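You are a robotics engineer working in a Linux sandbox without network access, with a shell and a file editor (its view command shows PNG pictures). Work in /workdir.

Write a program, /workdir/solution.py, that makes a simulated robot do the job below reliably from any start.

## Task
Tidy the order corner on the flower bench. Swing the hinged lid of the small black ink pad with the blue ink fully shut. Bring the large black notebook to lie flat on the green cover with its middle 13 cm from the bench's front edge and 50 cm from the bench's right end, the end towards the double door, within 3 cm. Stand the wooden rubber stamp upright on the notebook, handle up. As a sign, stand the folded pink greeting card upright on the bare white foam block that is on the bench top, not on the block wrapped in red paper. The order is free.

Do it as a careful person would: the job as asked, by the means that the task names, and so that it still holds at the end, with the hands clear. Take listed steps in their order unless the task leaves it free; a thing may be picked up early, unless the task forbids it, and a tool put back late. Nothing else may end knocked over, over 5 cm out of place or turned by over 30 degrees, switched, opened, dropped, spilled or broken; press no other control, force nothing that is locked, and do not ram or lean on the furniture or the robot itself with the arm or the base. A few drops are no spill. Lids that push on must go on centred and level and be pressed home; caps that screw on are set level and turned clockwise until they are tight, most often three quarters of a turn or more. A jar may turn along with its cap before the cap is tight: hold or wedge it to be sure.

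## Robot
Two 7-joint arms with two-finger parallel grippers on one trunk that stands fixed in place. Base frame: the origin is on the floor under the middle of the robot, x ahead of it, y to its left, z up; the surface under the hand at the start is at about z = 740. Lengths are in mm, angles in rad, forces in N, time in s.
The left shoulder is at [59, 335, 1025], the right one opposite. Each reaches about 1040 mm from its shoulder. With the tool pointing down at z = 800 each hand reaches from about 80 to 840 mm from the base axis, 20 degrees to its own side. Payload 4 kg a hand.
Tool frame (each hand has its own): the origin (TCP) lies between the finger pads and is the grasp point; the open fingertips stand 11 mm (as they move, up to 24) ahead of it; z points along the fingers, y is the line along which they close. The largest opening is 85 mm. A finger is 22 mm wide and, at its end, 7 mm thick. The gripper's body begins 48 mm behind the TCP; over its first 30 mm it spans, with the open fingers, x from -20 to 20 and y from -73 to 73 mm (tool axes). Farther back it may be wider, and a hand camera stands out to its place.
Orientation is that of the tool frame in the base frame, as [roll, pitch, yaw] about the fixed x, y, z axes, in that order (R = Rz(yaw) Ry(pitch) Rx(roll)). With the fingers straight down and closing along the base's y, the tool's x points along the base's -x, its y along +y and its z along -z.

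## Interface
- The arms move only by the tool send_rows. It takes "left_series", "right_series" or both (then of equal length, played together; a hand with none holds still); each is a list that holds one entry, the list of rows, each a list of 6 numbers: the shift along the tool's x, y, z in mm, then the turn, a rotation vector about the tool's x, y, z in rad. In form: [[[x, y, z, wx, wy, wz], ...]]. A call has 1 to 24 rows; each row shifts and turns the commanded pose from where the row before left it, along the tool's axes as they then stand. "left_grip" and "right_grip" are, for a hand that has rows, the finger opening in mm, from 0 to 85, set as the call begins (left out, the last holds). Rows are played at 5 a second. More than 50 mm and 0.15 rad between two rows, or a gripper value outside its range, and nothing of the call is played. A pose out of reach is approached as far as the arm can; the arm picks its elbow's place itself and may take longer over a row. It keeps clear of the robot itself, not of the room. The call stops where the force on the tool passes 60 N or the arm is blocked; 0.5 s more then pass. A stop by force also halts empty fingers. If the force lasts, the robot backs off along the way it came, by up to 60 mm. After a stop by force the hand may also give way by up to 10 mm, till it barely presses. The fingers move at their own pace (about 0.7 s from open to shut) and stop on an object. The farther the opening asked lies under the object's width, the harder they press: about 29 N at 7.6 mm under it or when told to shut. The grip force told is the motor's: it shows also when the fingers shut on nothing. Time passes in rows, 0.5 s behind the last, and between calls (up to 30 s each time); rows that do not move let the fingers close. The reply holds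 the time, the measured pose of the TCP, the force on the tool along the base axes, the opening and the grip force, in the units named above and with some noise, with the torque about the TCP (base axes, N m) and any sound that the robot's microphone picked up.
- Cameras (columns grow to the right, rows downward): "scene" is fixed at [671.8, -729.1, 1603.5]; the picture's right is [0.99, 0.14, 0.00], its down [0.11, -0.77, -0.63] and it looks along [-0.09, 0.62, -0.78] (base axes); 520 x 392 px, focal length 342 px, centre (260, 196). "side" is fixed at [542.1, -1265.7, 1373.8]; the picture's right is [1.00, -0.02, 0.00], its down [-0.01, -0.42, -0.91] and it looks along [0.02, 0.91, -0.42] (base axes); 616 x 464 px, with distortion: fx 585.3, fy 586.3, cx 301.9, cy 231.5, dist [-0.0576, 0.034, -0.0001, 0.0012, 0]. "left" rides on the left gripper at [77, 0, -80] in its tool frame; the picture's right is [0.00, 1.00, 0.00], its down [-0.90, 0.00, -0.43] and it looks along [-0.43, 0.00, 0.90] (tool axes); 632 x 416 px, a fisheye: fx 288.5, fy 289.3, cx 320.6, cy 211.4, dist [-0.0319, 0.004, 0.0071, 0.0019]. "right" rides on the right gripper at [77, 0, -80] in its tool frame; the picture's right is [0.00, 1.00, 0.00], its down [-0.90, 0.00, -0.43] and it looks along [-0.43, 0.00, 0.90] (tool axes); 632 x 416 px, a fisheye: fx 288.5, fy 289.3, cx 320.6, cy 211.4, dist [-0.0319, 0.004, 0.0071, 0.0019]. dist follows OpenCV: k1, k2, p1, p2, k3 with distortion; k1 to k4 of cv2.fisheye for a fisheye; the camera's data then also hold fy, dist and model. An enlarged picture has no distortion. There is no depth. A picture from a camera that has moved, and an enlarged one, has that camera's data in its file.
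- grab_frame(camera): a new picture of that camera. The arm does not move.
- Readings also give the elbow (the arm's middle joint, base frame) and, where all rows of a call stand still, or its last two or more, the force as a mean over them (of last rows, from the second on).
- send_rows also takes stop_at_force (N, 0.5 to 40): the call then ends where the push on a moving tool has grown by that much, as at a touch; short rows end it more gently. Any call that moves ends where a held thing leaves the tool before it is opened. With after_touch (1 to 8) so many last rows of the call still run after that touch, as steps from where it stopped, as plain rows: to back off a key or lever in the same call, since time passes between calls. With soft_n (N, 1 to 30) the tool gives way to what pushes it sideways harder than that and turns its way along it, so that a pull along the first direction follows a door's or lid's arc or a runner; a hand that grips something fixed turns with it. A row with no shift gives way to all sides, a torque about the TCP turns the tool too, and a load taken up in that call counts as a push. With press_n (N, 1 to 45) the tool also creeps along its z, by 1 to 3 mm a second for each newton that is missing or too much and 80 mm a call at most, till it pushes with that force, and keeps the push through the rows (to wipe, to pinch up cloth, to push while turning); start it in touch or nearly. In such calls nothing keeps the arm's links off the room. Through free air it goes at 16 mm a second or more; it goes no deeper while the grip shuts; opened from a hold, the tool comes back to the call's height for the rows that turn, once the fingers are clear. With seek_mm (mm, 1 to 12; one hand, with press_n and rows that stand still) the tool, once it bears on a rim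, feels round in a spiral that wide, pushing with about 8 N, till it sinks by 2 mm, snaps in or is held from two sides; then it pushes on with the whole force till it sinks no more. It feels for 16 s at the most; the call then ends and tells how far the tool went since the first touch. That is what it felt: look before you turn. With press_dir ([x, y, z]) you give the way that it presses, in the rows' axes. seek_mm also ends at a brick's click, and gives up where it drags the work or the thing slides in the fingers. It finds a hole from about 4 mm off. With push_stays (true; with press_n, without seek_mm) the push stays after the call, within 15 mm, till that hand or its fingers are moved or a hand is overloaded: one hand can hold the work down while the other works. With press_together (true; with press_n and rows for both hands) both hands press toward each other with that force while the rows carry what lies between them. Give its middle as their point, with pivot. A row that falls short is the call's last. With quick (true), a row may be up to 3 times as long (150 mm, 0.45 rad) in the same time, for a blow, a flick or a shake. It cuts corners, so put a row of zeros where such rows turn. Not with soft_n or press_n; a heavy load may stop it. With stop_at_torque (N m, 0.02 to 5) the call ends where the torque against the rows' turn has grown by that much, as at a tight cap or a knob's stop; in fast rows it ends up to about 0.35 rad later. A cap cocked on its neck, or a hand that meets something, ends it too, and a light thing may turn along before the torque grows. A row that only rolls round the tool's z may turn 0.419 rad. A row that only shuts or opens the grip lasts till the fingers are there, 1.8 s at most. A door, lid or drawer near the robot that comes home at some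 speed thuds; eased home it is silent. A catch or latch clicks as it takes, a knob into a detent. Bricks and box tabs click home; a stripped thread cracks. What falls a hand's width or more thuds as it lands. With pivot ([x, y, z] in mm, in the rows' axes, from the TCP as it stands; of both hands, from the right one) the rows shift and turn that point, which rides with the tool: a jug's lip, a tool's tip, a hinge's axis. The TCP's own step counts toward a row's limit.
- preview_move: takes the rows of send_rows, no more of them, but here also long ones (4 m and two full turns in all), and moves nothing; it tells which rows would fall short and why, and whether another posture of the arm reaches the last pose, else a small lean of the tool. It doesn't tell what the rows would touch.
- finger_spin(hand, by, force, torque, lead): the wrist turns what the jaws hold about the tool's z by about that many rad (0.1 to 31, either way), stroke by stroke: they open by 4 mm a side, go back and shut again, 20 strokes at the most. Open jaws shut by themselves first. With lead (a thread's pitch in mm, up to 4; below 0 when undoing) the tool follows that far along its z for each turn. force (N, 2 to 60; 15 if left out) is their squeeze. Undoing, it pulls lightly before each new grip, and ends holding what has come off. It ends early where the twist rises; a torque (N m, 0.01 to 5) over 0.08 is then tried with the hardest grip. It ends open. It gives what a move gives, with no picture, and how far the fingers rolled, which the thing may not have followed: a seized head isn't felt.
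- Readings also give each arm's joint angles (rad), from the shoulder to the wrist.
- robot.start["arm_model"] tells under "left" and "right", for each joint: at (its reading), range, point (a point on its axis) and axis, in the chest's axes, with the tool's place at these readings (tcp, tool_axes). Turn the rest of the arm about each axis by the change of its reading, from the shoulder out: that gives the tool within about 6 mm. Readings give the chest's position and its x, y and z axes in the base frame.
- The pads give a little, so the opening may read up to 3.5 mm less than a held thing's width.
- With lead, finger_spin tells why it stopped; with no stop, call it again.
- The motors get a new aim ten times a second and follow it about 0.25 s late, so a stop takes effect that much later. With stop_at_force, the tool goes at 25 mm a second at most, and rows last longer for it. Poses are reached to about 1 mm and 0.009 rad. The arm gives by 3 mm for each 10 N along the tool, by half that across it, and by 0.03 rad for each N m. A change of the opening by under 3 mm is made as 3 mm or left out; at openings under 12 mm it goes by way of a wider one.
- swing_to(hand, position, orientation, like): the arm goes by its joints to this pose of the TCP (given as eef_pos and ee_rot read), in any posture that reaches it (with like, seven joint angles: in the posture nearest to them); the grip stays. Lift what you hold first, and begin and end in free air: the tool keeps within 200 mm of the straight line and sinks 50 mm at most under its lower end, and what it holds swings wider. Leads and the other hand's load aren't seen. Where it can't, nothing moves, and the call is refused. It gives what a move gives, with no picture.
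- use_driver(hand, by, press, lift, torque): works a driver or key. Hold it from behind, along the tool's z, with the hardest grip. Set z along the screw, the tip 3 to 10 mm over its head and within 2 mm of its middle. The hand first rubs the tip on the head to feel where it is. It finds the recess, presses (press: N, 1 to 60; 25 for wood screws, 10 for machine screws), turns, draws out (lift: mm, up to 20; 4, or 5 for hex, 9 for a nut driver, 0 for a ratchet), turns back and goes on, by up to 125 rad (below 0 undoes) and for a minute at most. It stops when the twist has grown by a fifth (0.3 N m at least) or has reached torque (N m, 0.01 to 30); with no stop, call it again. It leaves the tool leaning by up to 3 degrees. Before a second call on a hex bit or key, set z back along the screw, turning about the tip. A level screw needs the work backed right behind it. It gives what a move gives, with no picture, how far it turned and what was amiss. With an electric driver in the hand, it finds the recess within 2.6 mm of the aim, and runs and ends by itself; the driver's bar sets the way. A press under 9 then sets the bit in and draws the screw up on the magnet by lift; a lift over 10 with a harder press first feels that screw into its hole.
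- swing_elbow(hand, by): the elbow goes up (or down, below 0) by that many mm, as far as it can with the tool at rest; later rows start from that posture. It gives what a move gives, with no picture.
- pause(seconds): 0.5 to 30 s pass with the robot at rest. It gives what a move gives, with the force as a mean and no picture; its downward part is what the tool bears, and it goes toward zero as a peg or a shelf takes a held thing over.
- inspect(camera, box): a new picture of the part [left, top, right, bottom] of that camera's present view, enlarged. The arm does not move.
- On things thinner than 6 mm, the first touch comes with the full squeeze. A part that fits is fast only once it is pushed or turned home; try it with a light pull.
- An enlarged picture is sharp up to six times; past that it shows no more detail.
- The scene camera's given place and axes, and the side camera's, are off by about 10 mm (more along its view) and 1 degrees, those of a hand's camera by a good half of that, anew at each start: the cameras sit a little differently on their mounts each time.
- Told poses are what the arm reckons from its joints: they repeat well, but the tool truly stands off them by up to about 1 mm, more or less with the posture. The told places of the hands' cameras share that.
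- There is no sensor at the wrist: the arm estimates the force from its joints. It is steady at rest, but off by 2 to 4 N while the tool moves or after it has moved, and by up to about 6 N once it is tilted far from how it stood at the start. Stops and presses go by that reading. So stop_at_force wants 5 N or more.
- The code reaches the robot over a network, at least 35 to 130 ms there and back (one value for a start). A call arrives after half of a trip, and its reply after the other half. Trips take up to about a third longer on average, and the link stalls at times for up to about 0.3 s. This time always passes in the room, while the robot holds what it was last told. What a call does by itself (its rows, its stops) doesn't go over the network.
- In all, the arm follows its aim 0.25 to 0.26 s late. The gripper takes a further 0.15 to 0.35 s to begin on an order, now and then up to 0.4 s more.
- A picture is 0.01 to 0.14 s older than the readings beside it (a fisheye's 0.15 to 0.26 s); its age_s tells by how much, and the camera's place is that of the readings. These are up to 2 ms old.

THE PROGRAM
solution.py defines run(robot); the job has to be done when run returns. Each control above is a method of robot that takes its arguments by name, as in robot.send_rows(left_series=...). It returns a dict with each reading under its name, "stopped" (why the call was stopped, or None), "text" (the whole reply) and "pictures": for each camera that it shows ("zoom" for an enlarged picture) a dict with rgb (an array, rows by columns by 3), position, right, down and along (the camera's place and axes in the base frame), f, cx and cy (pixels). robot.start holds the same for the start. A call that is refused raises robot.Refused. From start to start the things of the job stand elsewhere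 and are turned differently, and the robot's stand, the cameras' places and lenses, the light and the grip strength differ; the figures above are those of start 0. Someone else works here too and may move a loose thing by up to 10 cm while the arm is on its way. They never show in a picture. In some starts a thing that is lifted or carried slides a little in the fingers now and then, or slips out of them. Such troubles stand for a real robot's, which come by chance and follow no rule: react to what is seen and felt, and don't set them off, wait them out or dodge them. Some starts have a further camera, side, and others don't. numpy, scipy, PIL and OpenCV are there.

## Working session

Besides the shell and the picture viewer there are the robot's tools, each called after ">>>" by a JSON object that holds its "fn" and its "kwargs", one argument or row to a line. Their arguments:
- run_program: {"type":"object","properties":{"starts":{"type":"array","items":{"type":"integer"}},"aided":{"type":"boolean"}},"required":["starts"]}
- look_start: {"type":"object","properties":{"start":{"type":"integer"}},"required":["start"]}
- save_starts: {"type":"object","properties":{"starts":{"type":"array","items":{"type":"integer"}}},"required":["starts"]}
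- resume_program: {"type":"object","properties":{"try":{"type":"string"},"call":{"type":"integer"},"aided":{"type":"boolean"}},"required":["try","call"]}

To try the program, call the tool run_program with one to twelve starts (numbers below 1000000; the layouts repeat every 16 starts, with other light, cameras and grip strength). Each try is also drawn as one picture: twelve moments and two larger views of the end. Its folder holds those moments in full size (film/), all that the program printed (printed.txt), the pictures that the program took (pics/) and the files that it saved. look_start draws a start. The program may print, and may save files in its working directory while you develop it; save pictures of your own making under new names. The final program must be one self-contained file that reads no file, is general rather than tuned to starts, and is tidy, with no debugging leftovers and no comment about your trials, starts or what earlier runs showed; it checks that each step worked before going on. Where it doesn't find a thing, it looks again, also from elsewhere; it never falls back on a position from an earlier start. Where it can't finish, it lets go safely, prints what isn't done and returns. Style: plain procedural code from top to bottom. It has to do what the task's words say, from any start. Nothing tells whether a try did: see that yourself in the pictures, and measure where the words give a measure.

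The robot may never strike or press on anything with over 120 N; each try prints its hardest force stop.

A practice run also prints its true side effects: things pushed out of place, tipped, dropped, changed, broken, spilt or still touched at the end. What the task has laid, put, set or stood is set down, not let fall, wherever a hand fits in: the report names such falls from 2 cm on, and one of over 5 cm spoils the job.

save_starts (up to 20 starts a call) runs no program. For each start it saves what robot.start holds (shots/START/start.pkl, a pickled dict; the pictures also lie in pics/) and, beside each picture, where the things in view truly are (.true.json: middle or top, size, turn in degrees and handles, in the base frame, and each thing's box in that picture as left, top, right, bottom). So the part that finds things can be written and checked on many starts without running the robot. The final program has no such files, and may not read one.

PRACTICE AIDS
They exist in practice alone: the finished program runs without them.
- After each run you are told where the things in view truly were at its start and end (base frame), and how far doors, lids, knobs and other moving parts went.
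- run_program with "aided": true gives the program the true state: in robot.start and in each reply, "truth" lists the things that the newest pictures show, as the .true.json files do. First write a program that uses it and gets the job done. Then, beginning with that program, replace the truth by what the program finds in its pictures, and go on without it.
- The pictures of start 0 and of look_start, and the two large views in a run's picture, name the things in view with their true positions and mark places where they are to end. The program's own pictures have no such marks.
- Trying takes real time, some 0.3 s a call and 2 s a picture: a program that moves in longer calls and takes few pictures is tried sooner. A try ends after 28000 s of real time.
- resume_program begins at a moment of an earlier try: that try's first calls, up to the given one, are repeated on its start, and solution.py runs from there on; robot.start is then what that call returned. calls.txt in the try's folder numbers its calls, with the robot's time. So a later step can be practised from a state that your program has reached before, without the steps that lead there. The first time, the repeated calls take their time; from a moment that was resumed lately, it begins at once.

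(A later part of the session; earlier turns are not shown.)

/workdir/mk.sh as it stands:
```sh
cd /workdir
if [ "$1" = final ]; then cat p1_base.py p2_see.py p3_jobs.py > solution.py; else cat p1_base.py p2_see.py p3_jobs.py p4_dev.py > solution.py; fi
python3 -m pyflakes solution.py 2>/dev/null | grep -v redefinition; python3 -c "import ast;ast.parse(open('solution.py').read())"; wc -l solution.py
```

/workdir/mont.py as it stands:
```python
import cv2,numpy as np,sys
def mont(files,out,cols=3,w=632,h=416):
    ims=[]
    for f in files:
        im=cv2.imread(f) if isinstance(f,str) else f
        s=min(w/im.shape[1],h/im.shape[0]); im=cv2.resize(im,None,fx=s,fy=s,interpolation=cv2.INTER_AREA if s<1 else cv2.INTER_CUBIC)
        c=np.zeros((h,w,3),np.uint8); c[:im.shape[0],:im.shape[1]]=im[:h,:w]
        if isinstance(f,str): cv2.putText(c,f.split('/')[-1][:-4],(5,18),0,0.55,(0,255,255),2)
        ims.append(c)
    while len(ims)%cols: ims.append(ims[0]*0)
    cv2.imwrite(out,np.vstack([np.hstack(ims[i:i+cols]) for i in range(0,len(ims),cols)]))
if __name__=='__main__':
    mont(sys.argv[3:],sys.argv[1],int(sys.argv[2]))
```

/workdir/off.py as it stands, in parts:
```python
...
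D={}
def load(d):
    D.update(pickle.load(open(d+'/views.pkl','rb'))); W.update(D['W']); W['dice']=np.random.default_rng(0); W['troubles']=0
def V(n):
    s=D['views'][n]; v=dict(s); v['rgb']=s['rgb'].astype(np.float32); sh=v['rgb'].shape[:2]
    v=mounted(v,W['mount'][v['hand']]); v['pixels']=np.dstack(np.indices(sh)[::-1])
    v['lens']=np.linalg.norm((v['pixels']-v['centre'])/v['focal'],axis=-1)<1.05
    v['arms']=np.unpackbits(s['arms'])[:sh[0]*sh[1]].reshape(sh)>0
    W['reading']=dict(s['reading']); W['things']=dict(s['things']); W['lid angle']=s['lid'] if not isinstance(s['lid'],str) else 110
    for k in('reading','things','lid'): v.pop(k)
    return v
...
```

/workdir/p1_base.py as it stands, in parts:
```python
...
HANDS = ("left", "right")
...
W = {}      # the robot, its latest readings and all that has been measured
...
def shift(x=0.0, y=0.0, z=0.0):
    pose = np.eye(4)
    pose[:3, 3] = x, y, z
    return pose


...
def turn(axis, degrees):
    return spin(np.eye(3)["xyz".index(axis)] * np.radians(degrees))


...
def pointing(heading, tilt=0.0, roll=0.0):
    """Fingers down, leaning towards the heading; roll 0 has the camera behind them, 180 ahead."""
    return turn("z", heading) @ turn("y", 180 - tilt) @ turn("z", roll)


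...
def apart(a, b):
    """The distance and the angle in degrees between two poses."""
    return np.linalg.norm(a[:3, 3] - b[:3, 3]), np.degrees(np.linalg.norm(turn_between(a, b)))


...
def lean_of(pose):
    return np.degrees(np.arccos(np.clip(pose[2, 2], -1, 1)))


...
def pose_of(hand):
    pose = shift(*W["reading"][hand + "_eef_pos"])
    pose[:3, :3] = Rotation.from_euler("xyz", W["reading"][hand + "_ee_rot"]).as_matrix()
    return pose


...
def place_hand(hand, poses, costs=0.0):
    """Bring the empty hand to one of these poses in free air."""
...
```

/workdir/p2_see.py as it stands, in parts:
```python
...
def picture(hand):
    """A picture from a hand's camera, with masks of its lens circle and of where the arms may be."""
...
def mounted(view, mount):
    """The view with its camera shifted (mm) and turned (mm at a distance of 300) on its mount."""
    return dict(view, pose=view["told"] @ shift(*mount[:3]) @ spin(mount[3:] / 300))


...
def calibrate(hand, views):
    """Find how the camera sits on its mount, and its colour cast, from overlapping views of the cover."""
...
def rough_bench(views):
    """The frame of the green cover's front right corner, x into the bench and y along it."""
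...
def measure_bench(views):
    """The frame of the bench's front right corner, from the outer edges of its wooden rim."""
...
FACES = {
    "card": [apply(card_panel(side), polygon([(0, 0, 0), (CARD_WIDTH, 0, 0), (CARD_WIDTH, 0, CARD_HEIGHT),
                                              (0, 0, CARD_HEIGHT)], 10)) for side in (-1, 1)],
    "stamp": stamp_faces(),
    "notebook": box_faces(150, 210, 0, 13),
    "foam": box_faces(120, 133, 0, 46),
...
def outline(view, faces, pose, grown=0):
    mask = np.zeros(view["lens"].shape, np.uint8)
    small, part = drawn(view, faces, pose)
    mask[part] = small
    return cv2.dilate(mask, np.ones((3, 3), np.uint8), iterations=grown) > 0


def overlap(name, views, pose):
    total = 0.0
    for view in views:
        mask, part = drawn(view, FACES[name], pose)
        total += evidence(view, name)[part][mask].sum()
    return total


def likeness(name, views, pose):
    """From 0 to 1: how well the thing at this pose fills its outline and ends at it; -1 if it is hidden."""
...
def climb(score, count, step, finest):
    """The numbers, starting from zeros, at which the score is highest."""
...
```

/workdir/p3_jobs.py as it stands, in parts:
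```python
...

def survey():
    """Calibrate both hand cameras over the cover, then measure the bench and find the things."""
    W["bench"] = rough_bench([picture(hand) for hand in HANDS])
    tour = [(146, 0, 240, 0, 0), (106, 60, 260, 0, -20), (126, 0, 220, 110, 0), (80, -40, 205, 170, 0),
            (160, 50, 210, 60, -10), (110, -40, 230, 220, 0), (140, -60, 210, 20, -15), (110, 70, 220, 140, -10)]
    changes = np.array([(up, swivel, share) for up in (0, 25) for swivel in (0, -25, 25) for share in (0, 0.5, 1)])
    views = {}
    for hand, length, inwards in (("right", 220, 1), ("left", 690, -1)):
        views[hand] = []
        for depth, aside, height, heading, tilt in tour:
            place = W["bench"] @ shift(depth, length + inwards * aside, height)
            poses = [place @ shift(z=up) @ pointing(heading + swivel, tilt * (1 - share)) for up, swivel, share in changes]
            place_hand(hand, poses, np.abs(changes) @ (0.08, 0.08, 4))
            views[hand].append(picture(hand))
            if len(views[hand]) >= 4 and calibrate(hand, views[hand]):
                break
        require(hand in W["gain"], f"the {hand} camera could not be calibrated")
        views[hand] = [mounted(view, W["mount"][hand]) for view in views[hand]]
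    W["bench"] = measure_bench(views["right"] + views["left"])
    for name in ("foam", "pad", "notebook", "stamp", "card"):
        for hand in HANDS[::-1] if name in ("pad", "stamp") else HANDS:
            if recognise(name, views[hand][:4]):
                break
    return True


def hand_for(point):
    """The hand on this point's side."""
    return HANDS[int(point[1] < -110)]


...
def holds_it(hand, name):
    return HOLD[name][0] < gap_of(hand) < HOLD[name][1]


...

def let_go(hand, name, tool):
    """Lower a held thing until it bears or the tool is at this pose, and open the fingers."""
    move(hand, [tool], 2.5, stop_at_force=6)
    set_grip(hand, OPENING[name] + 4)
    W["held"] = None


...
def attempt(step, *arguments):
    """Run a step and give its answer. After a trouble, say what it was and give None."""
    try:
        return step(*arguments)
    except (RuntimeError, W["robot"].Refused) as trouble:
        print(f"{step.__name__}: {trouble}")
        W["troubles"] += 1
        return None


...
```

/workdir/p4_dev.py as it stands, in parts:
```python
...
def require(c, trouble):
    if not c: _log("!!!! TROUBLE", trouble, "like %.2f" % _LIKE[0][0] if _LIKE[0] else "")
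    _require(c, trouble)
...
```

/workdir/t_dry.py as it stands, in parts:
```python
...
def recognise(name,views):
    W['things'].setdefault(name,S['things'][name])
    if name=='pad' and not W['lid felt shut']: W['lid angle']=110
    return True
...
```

View /workdir/v/a.png

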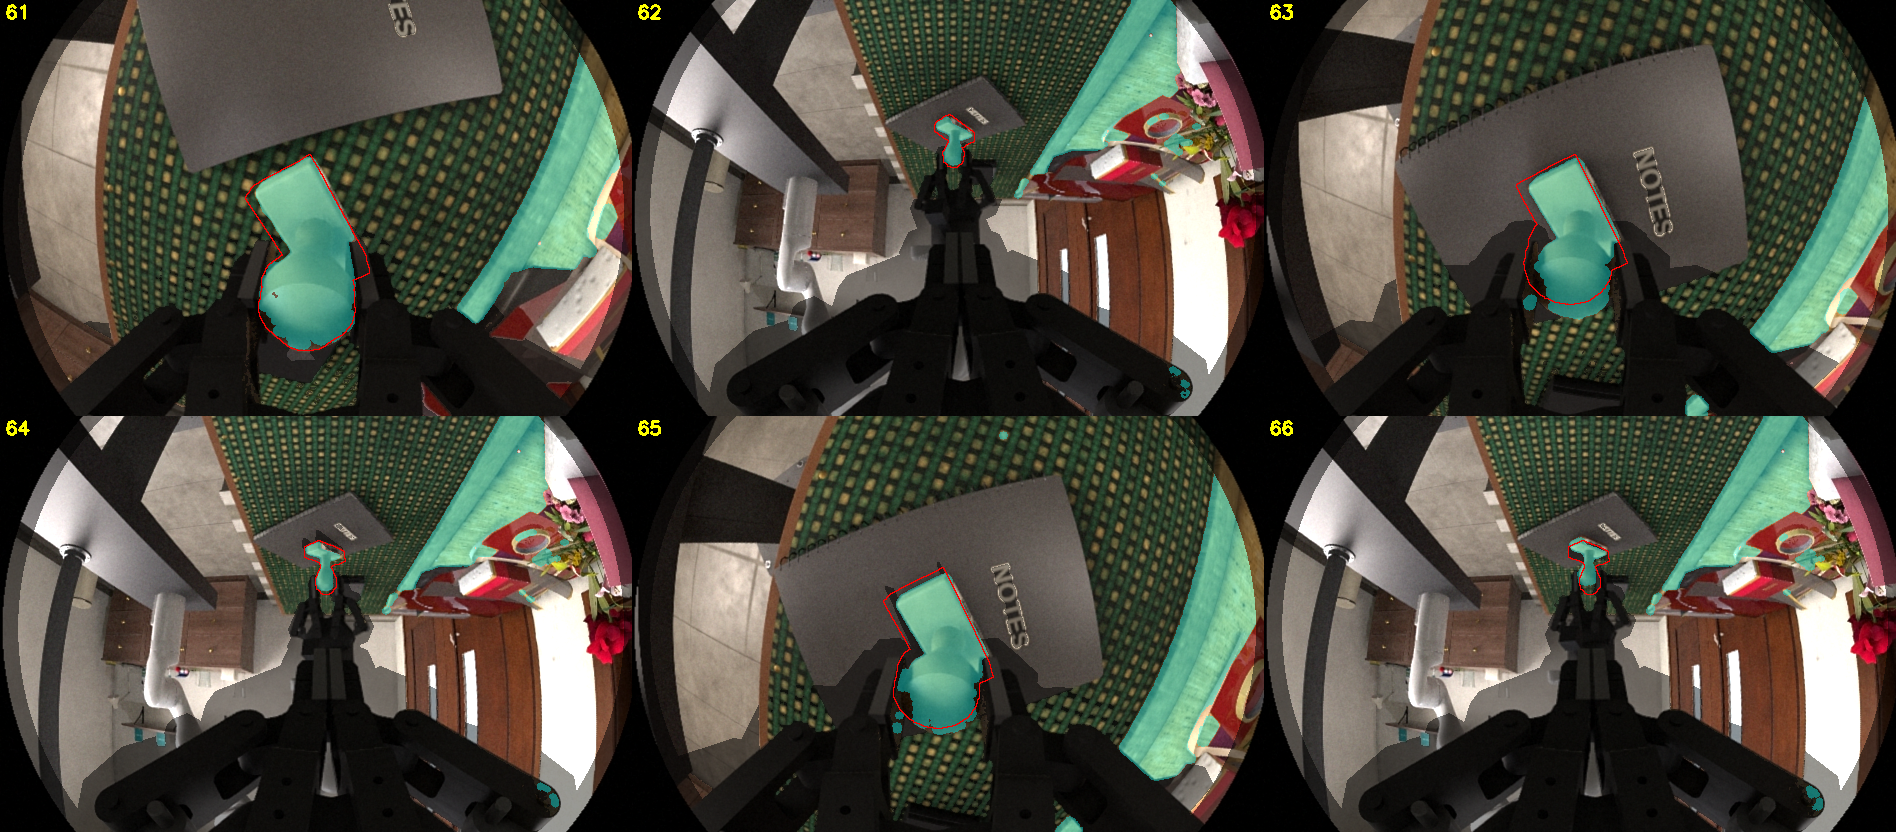

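```bash
cd /workdir && cat > hv_d.py <<'EOF'
def hold_now(hand, name, hold, views):
    """The tool's pose in the held thing's frame. The thing may have swivelled and slid, but hardly upwards."""
    require(holds_it(hand, name), f"the {name} is not in the fingers")
    tool = pose_of(hand)
    W["things"][name] = tool @ np.linalg.inv(hold)
    areas = [max(800, outline(view, FACES[name], W["things"][name]).sum()) for view in views]
    down = -np.array([tool[2, 0], 0, tool[2, 2], 0, 0])

    def placed(p):
        return tool @ shift(p[0], p[1] / 3, p[2]) @ turn("y", p[3]) @ turn("z", p[4] / 2) @ np.linalg.inv(hold)

    def score(p):
        unlikely = np.linalg.norm(p) / 350 + max(0, -p @ down) / 80
        return sum(overlap(name, [view], placed(p)) / area for view, area in zip(views, areas)) - unlikely

    slid = max((down * distance for distance in range(0, 56, 4)), key=score)
    pose = placed(slid + climb(lambda p: score(slid + p), 5, 4.0, 0.5))
    require(likeness(name, views, pose) > 0.6, f"the {name} is not seen in the fingers")
    W["things"][name] = pose
    return np.linalg.inv(pose) @ tool
EOF
export OMP_NUM_THREADS=1; python3 t_hold.py 009,011,012,013,014 hv_d.py | cut -c1-110
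cat > t_hold2.py <<'EOF'
import sys,re,glob,os
exec(open('/workdir/off.py').read().split("if __name__")[0]); exec(open(sys.argv[1]).read())
for d in ['020_start211','020_start212','020_start216','020_start217','020_start221']:
    load('runs/'+d); out=[]
    for l in open('runs/'+d+'/trace.txt'):
        m=re.search(r'get_ready (card|stamp) (left|right)',l)
        if m: hand=m[2]; hold=None
        m=re.search(r'hold_now (\w+) \[(\d+), (\d+)\]',l)
        if not m: continue
        name,a,b=m[1],int(m[2]),int(m[3])
        if hold is None: V(a-1); hold=np.linalg.inv(D['views'][a]['things'][name])@pose_of(hand)
        vs=[V(a),V(b)]; h=hold_now(hand,name,hold,vs); dist,ang=apart(np.linalg.inv(h),np.linalg.inv(hold)); hold=h
        if dist>3 or ang>3: out.append('%s%d: %.0fmm %.0fdeg like %.2f lean %.0f'%(name[0],a,dist,ang,likeness(name,vs,W['things'][name]),lean_of(W['things'][name])))
    print(d,out)
EOF
python3 t_hold2.py /dev/null; python3 t_hold2.py hv_d.py
```

```text
card 144 fails 0 mean [-0.9 -0.6  0.4] rms [1.6 1.7 1.6] p90 4.3 max 8.1 lean rms 0.8
    014_start103 48 k 1 ok 1 [ 1.  4. -7.] prior [  1.   5. -11.] lean 1
    014_start106 62 k 1 ok 1 [-1. -5. -1.] prior [-6. -3. -0.] lean -1
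    014_start113 50 k 3 ok 1 [-4. -3.  1.] prior [-3. -2.  3.] lean -1
    014_start113 52 k 4 ok 1 [-4. -3.  2.] prior [-4. -3.  1.] lean -1
    014_start113 48 k 2 ok 1 [-1. -5.  0.] prior [-1. -5.  0.] lean -0
stamp 126 fails 0 mean [ 0.  -0.1 -0.6] rms [1.2 1.6 2.2] p90 4.4 max 11.5 lean rms 2.2
    011_start101 59 k 2 ok 1 [ 3.  6. 10.] prior [ 8. 14. 34.] lean 2
    011_start101 61 k 3 ok 1 [0. 1. 8.] prior [-0.  4. 12.] lean -3
    011_start101 63 k 4 ok 1 [1. 1. 6.] prior [0. 1. 8.] lean -4
    014_start103 92 k 2 ok 1 [-1.  1. -6.] prior [-1.  1. -5.] lean 1
    013_start107 170 k 1 ok 1 [-4.  3. -3.] prior [-2.  2.  0.] lean 1
020_start211 ['c33: 38mm 2deg like 0.89 lean 3', 'c35: 7mm 2deg like 0.99 lean 0', 's66: 15mm 3deg like 0.95 lean 0', 's68: 3mm 2deg like 0.99 lean 1']
020_start212 ['s62: 17mm 6deg like 0.94 lean 4']
020_start216 ['c29: 5mm 2deg like 0.89 lean 1', 'c31: 27mm 2deg like 0.98 lean 0']
020_start217 ['s63: 3mm 3deg like 0.95 lean 2', 's65: 2mm 4deg like 0.92 lean 4', 's67: 2mm 4deg like 0.89 lean 5', 's69: 1mm 4deg like 0.95 lean 2']
020_start221 ['c29: 6mm 1deg like 0.90 lean 1', 'c35: 3mm 1deg like 0.97 lean 1', 's62: 14mm 8deg like 0.72 lean 8', 's64: 2mm 4deg like 0.90 lean 5', 's66: 3mm 4deg like 0.92 lean 4']
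020_start211 ['c33: 38mm 2deg like 0.90 lean 3', 'c35: 7mm 2deg like 0.99 lean 0', 's66: 13mm 5deg like 0.96 lean 2', 's68: 4mm 2deg like 0.99 lean 1']
020_start212 ['s62: 18mm 6deg like 0.94 lean 4']
020_start216 ['c29: 5mm 2deg like 0.90 lean 2', 'c31: 30mm 2deg like 0.96 lean 1']
020_start217 ['s63: 3mm 3deg like 0.95 lean 2', 's65: 2mm 4deg like 0.92 lean 4', 's67: 2mm 4deg like 0.89 lean 5', 's69: 1mm 4deg like 0.95 lean 2']
020_start221 ['c29: 6mm 1deg like 0.90 lean 1', 'c35: 4mm 0deg like 0.97 lean 0', 's62: 14mm 5deg like 0.87 lean 5', 's64: 5mm 6deg like 0.92 lean 10']
```

```bash
cd /workdir && python3 - <<'EOF'
s=open('p3_jobs.py').read()
a=s.index('def hold_now'); b=s.index('def let_go')
s=s[:a]+open('hv_d.py').read()+'\n\n'+s[b:]
a=s.index('def survey'); b=s.index('def hand_for')
s=s[:a]+'''def survey():
    """Calibrate both hand cameras over the cover, then measure the bench and find the things."""
    W["bench"] = rough_bench([picture(hand) for hand in HANDS])
    tour = [(146, 0, 240, 0, 0), (106, 60, 260, 0, -20), (126, 0, 220, 110, 0), (80, -40, 205, 170, 0),
            (160, 50, 210, 60, -10), (110, -40, 230, 220, 0), (140, -60, 210, 20, -15), (110, 70, 220, 140, -10)]
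    changes = [(up, swivel, eased) for up in (0, 25) for swivel in (0, -25, 25) for eased in (0, 0.5, 1)]
    views = {}
    for hand, length, inwards in (("right", 220, 1), ("left", 690, -1)):
        views[hand] = []
        for depth, aside, height, heading, tilt in tour:
            place = W["bench"] @ shift(depth, length + inwards * aside, height)
            place_hand(hand, [place @ shift(z=up) @ pointing(heading + swivel, tilt * (1 - eased))
                              for up, swivel, eased in changes], np.abs(changes) @ (0.08, 0.08, 4))
            views[hand].append(picture(hand))
            if len(views[hand]) >= 4 and calibrate(hand, views[hand]):
                break
        require(hand in W["gain"], f"the {hand} camera could not be calibrated")
        views[hand] = [mounted(view, W["mount"][hand]) for view in views[hand]]
    W["bench"] = measure_bench(views["right"] + views["left"])
    for name in ("foam", "pad", "notebook", "stamp", "card"):
        for hand in HANDS[::-1] if name in ("pad", "stamp") else HANDS:
            if recognise(name, views[hand][:4]):
                break
    return True


'''+s[b:]
open('p3_jobs.py','w').write(s)
EOF
sh mk.sh; awk 'length>120{print FILENAME": "FNR": "length}' p1_base.py p2_see.py p3_jobs.py; sed -n '/^def evidence/,/^def drawn/p' p2_see.py; OMP_NUM_THREADS=1 python3 t_dry.py "range(400,404)"
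```

```text
1383 solution.py
def evidence(view, name):
    """Per pixel: above 0 where it looks like the thing, below 0 where not, 0 where it cannot be told."""
    if name in view:
        return view[name]
    hue, saturation, value = colours(view["hand"], cv2.GaussianBlur(view["rgb"], (0, 0), 0.7))
    depth, length, _ = np.moveaxis(on_bench(cast(view, view["pixels"], TABLE)), -1, 0)
    cover = (depth > 12) & (depth < COVER_DEPTH) & (length > 16) & (length < COVER_LENGTH)
    plain = cover | ((length > COVER_LENGTH + 30) | ((depth < 0) & (length > 100)))
    grey = (saturation < 0.22) | (saturation * value < 0.035)
    pale = (hue > 290) & (saturation > 0.1) & (value > 0.72)
    pink = (pale | (hue > 320) & (saturation > 0.22) & (value * saturation > 0.05)) & (hue < 357) & (saturation < 0.72)
    unknown = ~view["lens"] | (view["arms"] & grey)
    dot = int(1500 / max(130, view["pose"][2, 3] - TABLE)) | 1
    if name == "card":
        like = pink
    elif name == "stamp":
        wood = np.where(value > 0.25, np.abs(hue - 37) < 13, (np.abs(hue - 36) < 9) & (value > 0.07))
        wood &= (saturation > 0.27) & (saturation < 0.74)
        wood |= (value > 0.8) & (np.abs(hue - 44) < 20) & (saturation > 0.2)
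        rubber = ((hue > 345) | (hue < 25)) & (saturation > 0.45) & (value > 0.1) & cover & ~pink
        label = ~opened(~((saturation < 0.3) & (value > 0.62) & cover), 2 * dot + 1)
        like, unknown = opened(wood | rubber | label, dot + 2), unknown | label
    elif name == "ink":
        like = (hue > 210) & (hue < 250) & (saturation > 0.35) & (value > 0.2)
    elif name == "foam":
        like = (saturation < 0.2) & (value > 0.68)
        unknown, plain = unknown | pink | ((saturation < 0.3) & ~like), True
    else:
        like = opened(grey & (value > 0.13), dot)
        unknown = unknown | ~cover
    for other, pose in W["things"].items():
        if name in ("notebook", "pad") and other in ("stamp", "card"):
            unknown = unknown | (outline(view, FACES[other], pose, 3) & ~like)
        if name == "ink" and other == "pad":
            unknown = unknown | (outline(view, lid_faces(W["lid angle"]), pose, 3) & ~like)
        if name == other == "stamp":
            unknown = unknown | (outline(view, LABELLED_FACES, pose, 1) & (saturation < 0.3) & ~like)
    view[name] = np.where(unknown, 0, np.where(like, np.where(plain, 1, 0.5), -1)).astype(np.float32)
    return view[name]


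def drawn(view, faces, pose):
4 of 4
```

```bash
cd /workdir && python3 - <<'EOF'
s=open('p3_jobs.py').read()
s=s.replace('except (RuntimeError, W["robot"].Refused) as trouble:','except (RuntimeError, ValueError, cv2.error, W["robot"].Refused) as trouble:')
open('p3_jobs.py','w').write(s)
s=open('p2_see.py').read()
s=s.replace('''    pale = (hue > 290) & (saturation > 0.1) & (value > 0.72)
    pink = (pale | (hue > 320) & (saturation > 0.22) & (value * saturation > 0.05)) & (hue < 357) & (saturation < 0.72)
''','''    pink = (hue > 320) & (saturation > 0.22) & (value * saturation > 0.05)
    pink |= (hue > 290) & (saturation > 0.1) & (value > 0.72)      # colours pale in strong light
    pink &= (hue < 357) & (saturation < 0.72)
''')
open('p2_see.py','w').write(s)
EOF
sh mk.sh
```

```text
1384 solution.py
```

>>> {"fn": "run_program", "kwargs": {
  "starts": [222,223,224,225,226,227,228,229,230,231,232,233]
}}

```text
start 222: the program ran to its end; ended at 366 s after 209 calls; force stops 0; side effects: none; picture: runs/021_start222/film.png
truly, at the start (base frame, mm): ink pad lid middle [586.0, -260.0, 788.0], turned to 110.2 degrees (shut 0.0, open 150.0); notebook middle [520.0, 132.0, 746.0], turned -60.0 degrees; green bench cover top [462.0, -74.0, 740.0], turned -90.0 degrees; rubber stamp middle [366.0, -295.0, 779.0], turned 41.0 degrees; greeting card middle [557.0, 433.0, 814.0], turned 75.0 degrees; foam block middle [809.0, 276.0, 763.0], turned -54.0 degrees; ink pad middle [530.0, -260.0, 747.0], turned 0.0 degrees; ribbon drawer middle [525.0, 345.0, 617.0], slid to 0.0 (shut 0.0, open 300.0)
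truly, at the end (base frame, mm): ink pad lid middle [529.0, -260.0, 760.0], turned to -0.0 degrees (shut 0.0, open 150.0); notebook middle [462.0, -25.0, 746.0], turned -52.0 degrees; green bench cover top [462.0, -74.0, 740.0], turned -90.0 degrees; rubber stamp middle [471.0, -32.0, 792.0], turned 38.0 degrees; greeting card middle [799.0, 270.0, 860.0], turned 124.0 degrees; foam block middle [810.0, 276.0, 763.0], turned -54.0 degrees; ink pad middle [530.0, -260.0, 747.0], turned 0.0 degrees
truly, parts that move: ink pad lid turns from 0 (shut) to 150 (open) degrees: 110.2 at the start, -0 to 110.2 on the way, -0 at the end; ribbon drawer slides from 0 (shut) to 300 (open) mm: 0 at the start, 0 to 0 on the way, 0 at the end; tool drawer slides from 0 (shut) to 300 (open) mm: 0 at the start, 0 to 0 on the way, 0 at the end
All done.
t=366 calls=209 pictures=72

start 223: the program ran to its end; ended at 377 s after 210 calls; force stops 0; side effects: none; picture: runs/021_start223/film.png
truly, at the start (base frame, mm): ink pad lid middle [636.0, -310.0, 788.0], turned to 110.2 degrees (shut 0.0, open 150.0); notebook middle [553.0, 106.0, 746.0], turned -60.0 degrees; green bench cover top [512.0, -124.0, 740.0], turned -90.0 degrees; rubber stamp middle [550.0, -439.0, 779.0], turned -156.0 degrees; greeting card middle [432.0, 323.0, 814.0], turned -62.0 degrees; foam block middle [859.0, 226.0, 763.0], turned -54.0 degrees; ink pad middle [580.0, -310.0, 747.0], turned 0.0 degrees; tool drawer middle [575.0, -248.0, 617.0], slid to 0.0 (shut 0.0, open 300.0); black paper offcut middle [807.0, -247.0, 744.0], its own corners [[733.0, -190.0, 756.0], [750.0, -305.0, 751.0], [875.0, -329.0, 741.0], [869.0, -165.0, 740.0]], 100% lying open; gold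 wrapping sheet middle [787.0, -423.0, 747.0], its own corners [[699.0, -351.0, 750.0], [715.0, -512.0, 740.0], [874.0, -498.0, 740.0], [860.0, -334.0, 740.0]], 100% lying open
truly, at the end (base frame, mm): ink pad lid middle [579.0, -310.0, 760.0], turned to -0.0 degrees (shut 0.0, open 150.0); notebook middle [513.0, -78.0, 746.0], turned -55.0 degrees; green bench cover top [512.0, -124.0, 740.0], turned -90.0 degrees; rubber stamp middle [511.0, -77.0, 792.0], turned -142.0 degrees; greeting card middle [861.0, 214.0, 860.0], turned -173.0 degrees; foam block middle [859.0, 226.0, 763.0], turned -54.0 degrees; ink pad middle [579.0, -310.0, 747.0], turned 0.0 degrees
truly, parts that move: ink pad lid turns from 0 (shut) to 150 (open) degrees: 110.2 at the start, -0 to 110.2 on the way, -0 at the end; tool drawer slides from 0 (shut) to 300 (open) mm: 0 at the start, 0 to 0 on the way, 0 at the end; ribbon drawer slides from 0 (shut) to 300 (open) mm: 0 at the start, 0 to 0 on the way, 0 at the end
All done.
t=376 calls=210 pictures=74

start 224: the program ran to its end; ended at 483 s after 283 calls; force stops 0; side effects: none; picture: runs/021_start224/film.png
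truly, at the start (base frame, mm): ink pad lid middle [636.0, -260.0, 788.0], turned to 110.2 degrees (shut 0.0, open 150.0); notebook middle [485.0, 197.0, 746.0], turned -60.0 degrees; green bench cover top [512.0, -74.0, 740.0], turned -90.0 degrees; rubber stamp middle [636.0, -507.0, 779.0], turned -19.0 degrees; greeting card middle [633.0, 514.0, 814.0], turned 17.0 degrees; foam block middle [859.0, 276.0, 763.0], turned -54.0 degrees; ink pad middle [580.0, -260.0, 747.0], turned 0.0 degrees; ribbon drawer middle [575.0, 345.0, 617.0], slid to 0.0 (shut 0.0, open 300.0)
truly, at the end (base frame, mm): ink pad lid middle [579.0, -260.0, 760.0], turned to -0.0 degrees (shut 0.0, open 150.0); notebook middle [511.0, -25.0, 746.0], turned -31.0 degrees; green bench cover top [512.0, -74.0, 740.0], turned -90.0 degrees; rubber stamp middle [515.0, -25.0, 792.0], turned -5.0 degrees; greeting card middle [856.0, 266.0, 860.0], turned 154.0 degrees; foam block middle [860.0, 276.0, 763.0], turned -54.0 degrees; ink pad middle [580.0, -260.0, 747.0], turned 0.0 degrees; strip of tape middle [396.0, 606.0, 740.0], its own corners [[366.0, 609.0, 740.0], [367.0, 597.0, 740.0], [427.0, 603.0, 740.0], [425.0, 615.0, 740.0]], 100% lying open
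truly, parts that move: ink pad lid turns from 0 (shut) to 150 (open) degrees: 110.2 at the start, -0 to 110.2 on the way, -0 at the end; ribbon drawer slides from 0 (shut) to 300 (open) mm: 0 at the start, 0 to 0 on the way, 0 at the end; tool drawer slides from 0 (shut) to 300 (open) mm: 0 at the start, 0 to 0 on the way, 0 at the end
All done.
t=483 calls=283 pictures=100

start 225: the program ran to its end; ended at 710 s after 296 calls; force stops 0; side effects: none; picture: runs/021_start225/film.png
truly, at the start (base frame, mm): ink pad lid middle [636.0, -260.0, 788.0], turned to 110.2 degrees (shut 0.0, open 150.0); notebook middle [515.0, 41.0, 746.0], turned -60.0 degrees; green bench cover top [512.0, -74.0, 740.0], turned -90.0 degrees; rubber stamp middle [416.0, -221.0, 779.0], turned -23.0 degrees; greeting card middle [458.0, 361.0, 814.0], turned -50.0 degrees; foam block middle [859.0, 276.0, 763.0], turned -54.0 degrees; ink pad middle [580.0, -260.0, 747.0], turned 0.0 degrees
truly, at the end (base frame, mm): ink pad lid middle [636.0, -260.0, 788.0], turned to 110.2 degrees (shut 0.0, open 150.0); notebook middle [515.0, 41.0, 746.0], turned -60.0 degrees; green bench cover top [512.0, -74.0, 740.0], turned -90.0 degrees; rubber stamp middle [416.0, -221.0, 779.0], turned -23.0 degrees; greeting card middle [458.0, 361.0, 814.0], turned -50.0 degrees; foam block middle [859.0, 276.0, 763.0], turned -54.0 degrees; ink pad middle [580.0, -260.0, 747.0], turned 0.0 degrees
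truly, parts that move: ink pad lid turns from 0 (shut) to 150 (open) degrees: 110.2 at the start, 110.2 to 110.2 on the way, 110.2 at the end; tool drawer slides from 0 (shut) to 300 (open) mm: 0 at the start, 0 to 0 on the way, 0 at the end; ribbon drawer slides from 0 (shut) to 300 (open) mm: 0 at the start, 0 to 0 on the way, 0 at the end
survey: the left camera could not be calibrated
survey: the left camera could not be calibrated
survey: the left camera could not be calibrated
survey: the left camera could not be calibrated
survey: the left camera could not be calibrated
survey: the left camera could not be calibrated
Not done: shut the ink pad's lid; stand the card on the foam block; lay the notebook in its place; stand the stamp on the notebook
t=710 calls=296 pictures=84

start 226: the program ran to its end; ended at 381 s after 214 calls; force stops 0; side effects: none; picture: runs/021_start226/film.png
truly, at the start (base frame, mm): ink pad lid middle [586.0, -310.0, 788.0], turned to 110.2 degrees (shut 0.0, open 150.0); notebook middle [437.0, 53.0, 746.0], turned -60.0 degrees; green bench cover top [462.0, -124.0, 740.0], turned -90.0 degrees; rubber stamp middle [482.0, -516.0, 779.0], turned -144.0 degrees; greeting card middle [484.0, 317.0, 814.0], turned -163.0 degrees; foam block middle [809.0, 226.0, 763.0], turned -54.0 degrees; ink pad middle [530.0, -310.0, 747.0], turned 0.0 degrees
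truly, at the end (base frame, mm): ink pad lid middle [529.0, -310.0, 760.0], turned to -0.0 degrees (shut 0.0, open 150.0); notebook middle [461.0, -76.0, 746.0], turned -64.0 degrees; green bench cover top [462.0, -124.0, 740.0], turned -90.0 degrees; rubber stamp middle [462.0, -77.0, 792.0], turned -136.0 degrees; greeting card middle [804.0, 216.0, 860.0], turned 147.0 degrees; foam block middle [810.0, 226.0, 763.0], turned -54.0 degrees; ink pad middle [530.0, -310.0, 747.0], turned 0.0 degrees; strip of tape middle [344.0, 582.0, 740.0], its own corners [[314.0, 587.0, 740.0], [314.0, 575.0, 740.0], [374.0, 576.0, 740.0], [374.0, 588.0, 740.0]], 100% lying open; strip of tape middle [342.0, 608.0, 740.0], its own corners [[312.0, 615.0, 740.0], [312.0, 604.0, 740.0], [372.0, 600.0, 740.0], [372.0, 612.0, 740.0]], 100% lying open
truly, parts that move: ink pad lid turns from 0 (shut) to 150 (open) degrees: 110.2 at the start, -0 to 110.2 on the way, -0 at the end
All done.
t=381 calls=214 pictures=76

start 227: the program ran to its end; ended at 370 s after 215 calls; force stops 0; side effects: none; picture: runs/021_start227/film.png
truly, at the start (base frame, mm): ink pad lid middle [686.0, -310.0, 788.0], turned to 110.2 degrees (shut 0.0, open 150.0); notebook middle [532.0, 20.0, 746.0], turned -60.0 degrees; green bench cover top [562.0, -124.0, 740.0], turned -90.0 degrees; rubber stamp middle [707.0, -517.0, 779.0], turned 144.0 degrees; greeting card middle [616.0, 432.0, 814.0], turned 148.0 degrees; foam block middle [909.0, 226.0, 763.0], turned -54.0 degrees; ink pad middle [630.0, -310.0, 747.0], turned 0.0 degrees
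truly, at the end (base frame, mm): ink pad lid middle [629.0, -310.0, 760.0], turned to -0.0 degrees (shut 0.0, open 150.0); notebook middle [565.0, -73.0, 746.0], turned -59.0 degrees; green bench cover top [562.0, -124.0, 740.0], turned -90.0 degrees; rubber stamp middle [568.0, -77.0, 792.0], turned 136.0 degrees; greeting card middle [898.0, 218.0, 860.0], turned 137.0 degrees; foam block middle [909.0, 226.0, 763.0], turned -54.0 degrees; ink pad middle [630.0, -310.0, 747.0], turned 0.0 degrees
truly, parts that move: ink pad lid turns from 0 (shut) to 150 (open) degrees: 110.2 at the start, -0 to 110.2 on the way, -0 at the end; tool drawer slides from 0 (shut) to 300 (open) mm: 0 at the start, 0 to 0 on the way, 0 at the end; ribbon drawer slides from 0 (shut) to 300 (open) mm: 0 at the start, 0 to 0 on the way, 0 at the end
All done.
t=370 calls=215 pictures=76

start 228: the program ran to its end; ended at 468 s after 270 calls; force stops 0; side effects: none; picture: runs/021_start228/film.png
truly, at the start (base frame, mm): ink pad lid middle [636.0, -260.0, 788.0], turned to 110.2 degrees (shut 0.0, open 150.0); notebook middle [477.0, 113.0, 746.0], turned -60.0 degrees; green bench cover top [512.0, -74.0, 740.0], turned -90.0 degrees; rubber stamp middle [606.0, -402.0, 779.0], turned 15.0 degrees; greeting card middle [441.0, 337.0, 814.0], turned -123.0 degrees; foam block middle [859.0, 276.0, 763.0], turned -54.0 degrees; ink pad middle [580.0, -260.0, 747.0], turned 0.0 degrees; black paper offcut middle [807.0, -197.0, 744.0], its own corners [[733.0, -140.0, 756.0], [750.0, -255.0, 751.0], [875.0, -279.0, 741.0], [869.0, -115.0, 740.0]], 100% lying open; tool drawer middle [575.0, -198.0, 617.0], slid to 0.0 (shut 0.0, open 300.0)
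truly, at the end (base frame, mm): ink pad lid middle [579.0, -260.0, 760.0], turned to -0.0 degrees (shut 0.0, open 150.0); notebook middle [510.0, -28.0, 746.0], turned -42.0 degrees; green bench cover top [512.0, -74.0, 740.0], turned -90.0 degrees; rubber stamp middle [513.0, -27.0, 792.0], turned 23.0 degrees; greeting card middle [854.0, 268.0, 860.0], turned 153.0 degrees; foam block middle [860.0, 276.0, 763.0], turned -54.0 degrees; ink pad middle [579.0, -260.0, 747.0], turned 0.0 degrees
truly, parts that move: ink pad lid turns from 0 (shut) to 150 (open) degrees: 110.2 at the start, -0 to 110.2 on the way, -0 at the end; tool drawer slides from 0 (shut) to 300 (open) mm: 0 at the start, 0 to 0 on the way, 0 at the end; ribbon drawer slides from 0 (shut) to 300 (open) mm: 0 at the start, 0 to 0 on the way, 0 at the end
stand_card: the left hand was stopped: stopped in row 7 (left hand): the held thing left the tool; the commanded pose is now the measured one
lay_notebook: the notebook is not where it was
All done.
t=468 calls=270 pictures=96

start 229: the program ran to its end; ended at 335 s after 205 calls; force stops 0; side effects: none; picture: runs/021_start229/film.png
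truly, at the start (base frame, mm): ink pad lid middle [636.0, -210.0, 788.0], turned to 110.2 degrees (shut 0.0, open 150.0); notebook middle [505.0, 233.0, 746.0], turned -60.0 degrees; green bench cover top [512.0, -24.0, 740.0], turned -90.0 degrees; rubber stamp middle [434.0, -191.0, 779.0], turned 65.0 degrees; greeting card middle [516.0, 567.0, 814.0], turned -124.0 degrees; foam block middle [859.0, 326.0, 763.0], turned -54.0 degrees; ink pad middle [580.0, -210.0, 747.0], turned 0.0 degrees; ribbon drawer middle [575.0, 395.0, 617.0], slid to 0.0 (shut 0.0, open 300.0)
truly, at the end (base frame, mm): ink pad lid middle [579.0, -210.0, 760.0], turned to -0.0 degrees (shut 0.0, open 150.0); notebook middle [509.0, 29.0, 746.0], turned -47.0 degrees; green bench cover top [512.0, -24.0, 740.0], turned -90.0 degrees; rubber stamp middle [511.0, 28.0, 792.0], turned 63.0 degrees; greeting card middle [857.0, 315.0, 860.0], turned 166.0 degrees; foam block middle [860.0, 326.0, 763.0], turned -53.0 degrees; ink pad middle [580.0, -210.0, 747.0], turned 0.0 degrees
truly, parts that move: ink pad lid turns from 0 (shut) to 150 (open) degrees: 110.2 at the start, -0 to 110.2 on the way, -0 at the end; ribbon drawer slides from 0 (shut) to 300 (open) mm: 0 at the start, 0 to 0 on the way, 0 at the end; tool drawer slides from 0 (shut) to 300 (open) mm: 0 at the start, 0 to 0 on the way, 0 at the end
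All done.
t=335 calls=205 pictures=72

start 230: the program ran to its end; ended at 348 s after 207 calls; force stops 0; side effects: none; picture: runs/021_start230/film.png
truly, at the start (base frame, mm): ink pad lid middle [636.0, -310.0, 788.0], turned to 110.2 degrees (shut 0.0, open 150.0); notebook middle [485.0, 79.0, 746.0], turned -60.0 degrees; green bench cover top [512.0, -124.0, 740.0], turned -90.0 degrees; rubber stamp middle [623.0, -458.0, 779.0], turned 151.0 degrees; greeting card middle [663.0, 450.0, 814.0], turned 110.0 degrees; foam block middle [859.0, 226.0, 763.0], turned -54.0 degrees; ink pad middle [580.0, -310.0, 747.0], turned 0.0 degrees
truly, at the end (base frame, mm): ink pad lid middle [579.0, -310.0, 760.0], turned to -0.0 degrees (shut 0.0, open 150.0); notebook middle [512.0, -76.0, 746.0], turned -55.0 degrees; green bench cover top [512.0, -124.0, 740.0], turned -90.0 degrees; rubber stamp middle [514.0, -78.0, 792.0], turned 162.0 degrees; greeting card middle [847.0, 223.0, 860.0], turned 122.0 degrees; foam block middle [859.0, 226.0, 763.0], turned -54.0 degrees; ink pad middle [580.0, -310.0, 747.0], turned 0.0 degrees
truly, parts that move: ink pad lid turns from 0 (shut) to 150 (open) degrees: 110.2 at the start, -0 to 110.2 on the way, -0 at the end; tool drawer slides from 0 (shut) to 300 (open) mm: 0 at the start, 0 to 0 on the way, 0 at the end; ribbon drawer slides from 0 (shut) to 300 (open) mm: 0 at the start, 0 to 0 on the way, 0 at the end
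All done.
t=348 calls=207 pictures=72

start 231: the program ran to its end; ended at 347 s after 212 calls; force stops 0; side effects: none; picture: runs/021_start231/film.png
truly, at the start (base frame, mm): ink pad lid middle [586.0, -260.0, 788.0], turned to 110.2 degrees (shut 0.0, open 150.0); notebook middle [536.0, 139.0, 746.0], turned -60.0 degrees; green bench cover top [462.0, -74.0, 740.0], turned -90.0 degrees; rubber stamp middle [516.0, -481.0, 779.0], turned 51.0 degrees; greeting card middle [501.0, 559.0, 814.0], turned -60.0 degrees; foam block middle [809.0, 276.0, 763.0], turned -54.0 degrees; ink pad middle [530.0, -260.0, 747.0], turned 0.0 degrees; bright blossom spray middle [885.0, 170.0, 766.0], turned -90.0 degrees
truly, at the end (base frame, mm): ink pad lid middle [529.0, -260.0, 760.0], turned to -0.0 degrees (shut 0.0, open 150.0); notebook middle [464.0, -21.0, 746.0], turned -52.0 degrees; green bench cover top [462.0, -74.0, 740.0], turned -90.0 degrees; rubber stamp middle [467.0, -21.0, 792.0], turned 60.0 degrees; greeting card middle [817.0, 266.0, 860.0], turned -129.0 degrees; foam block middle [809.0, 276.0, 763.0], turned -54.0 degrees; ink pad middle [530.0, -260.0, 747.0], turned 0.0 degrees
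truly, parts that move: ink pad lid turns from 0 (shut) to 150 (open) degrees: 110.2 at the start, -0 to 110.2 on the way, -0 at the end; tool drawer slides from 0 (shut) to 300 (open) mm: 0 at the start, 0 to 0 on the way, 0 at the end; ribbon drawer slides from 0 (shut) to 300 (open) mm: 0 at the start, 0 to 0 on the way, 0 at the end
All done.
t=347 calls=212 pictures=76

start 232: the program ran to its end; ended at 394 s after 236 calls; force stops 0; side effects: none; picture: runs/021_start232/film.png
truly, at the start (base frame, mm): ink pad lid middle [636.0, -310.0, 788.0], turned to 110.2 degrees (shut 0.0, open 150.0); notebook middle [532.0, 135.0, 746.0], turned -60.0 degrees; green bench cover top [512.0, -124.0, 740.0], turned -90.0 degrees; rubber stamp middle [434.0, -259.0, 779.0], turned -112.0 degrees; greeting card middle [468.0, 384.0, 814.0], turned 103.0 degrees; foam block middle [859.0, 226.0, 763.0], turned -54.0 degrees; ink pad middle [580.0, -310.0, 747.0], turned 0.0 degrees; tool drawer middle [575.0, -248.0, 617.0], slid to 0.0 (shut 0.0, open 300.0); ribbon drawer middle [575.0, 295.0, 617.0], slid to 0.0 (shut 0.0, open 300.0)
truly, at the end (base frame, mm): ink pad lid middle [579.0, -310.0, 760.0], turned to -0.0 degrees (shut 0.0, open 150.0); notebook middle [510.0, -74.0, 746.0], turned -60.0 degrees; green bench cover top [512.0, -124.0, 740.0], turned -90.0 degrees; rubber stamp middle [511.0, -74.0, 792.0], turned -105.0 degrees; greeting card middle [849.0, 224.0, 860.0], turned 113.0 degrees; foam block middle [859.0, 226.0, 763.0], turned -54.0 degrees; ink pad middle [579.0, -310.0, 747.0], turned 0.0 degrees
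truly, parts that move: ink pad lid turns from 0 (shut) to 150 (open) degrees: 110.2 at the start, -0 to 110.2 on the way, -0 at the end; tool drawer slides from 0 (shut) to 300 (open) mm: 0 at the start, 0 to 0 on the way, 0 at the end; ribbon drawer slides from 0 (shut) to 300 (open) mm: 0 at the start, 0 to 0 on the way, 0 at the end
lay_notebook: the notebook is not where it was
All done.
t=394 calls=236 pictures=81

start 233: the program ran to its end; ended at 356 s after 208 calls; force stops 0; side effects: none; picture: runs/021_start233/film.png
truly, at the start (base frame, mm): ink pad lid middle [586.0, -260.0, 788.0], turned to 110.2 degrees (shut 0.0, open 150.0); notebook middle [519.0, 29.0, 746.0], turned -60.0 degrees; green bench cover top [462.0, -74.0, 740.0], turned -90.0 degrees; rubber stamp middle [380.0, -396.0, 779.0], turned -83.0 degrees; greeting card middle [497.0, 500.0, 814.0], turned 114.0 degrees; foam block middle [809.0, 276.0, 763.0], turned -54.0 degrees; ink pad middle [530.0, -260.0, 747.0], turned 0.0 degrees; black paper offcut middle [757.0, -197.0, 744.0], its own corners [[683.0, -140.0, 756.0], [700.0, -254.0, 751.0], [825.0, -278.0, 741.0], [819.0, -115.0, 740.0]], 100% lying open; gold wrapping sheet middle [737.0, -373.0, 747.0], its own corners [[649.0, -301.0, 750.0], [665.0, -462.0, 740.0], [824.0, -448.0, 740.0], [810.0, -284.0, 740.0]], 100% lying open; short maroon offcut middle [786.0, -209.0, 742.0], its own corners [[745.0, -181.0, 742.0], [730.0, -256.0, 748.0], [841.0, -284.0, 741.0], [828.0, -115.0, 740.0]], 100% lying open
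truly, at the end (base frame, mm): ink pad lid middle [529.0, -260.0, 760.0], turned to -0.0 degrees (shut 0.0, open 150.0); notebook middle [462.0, -26.0, 746.0], turned -62.0 degrees; green bench cover top [462.0, -74.0, 740.0], turned -90.0 degrees; rubber stamp middle [464.0, -29.0, 792.0], turned -74.0 degrees; greeting card middle [798.0, 272.0, 860.0], turned 123.0 degrees; foam block middle [809.0, 276.0, 763.0], turned -54.0 degrees; ink pad middle [530.0, -260.0, 747.0], turned 0.0 degrees
truly, parts that move: ink pad lid turns from 0 (shut) to 150 (open) degrees: 110.2 at the start, -0 to 110.2 on the way, -0 at the end
All done.
t=356 calls=208 pictures=74
```

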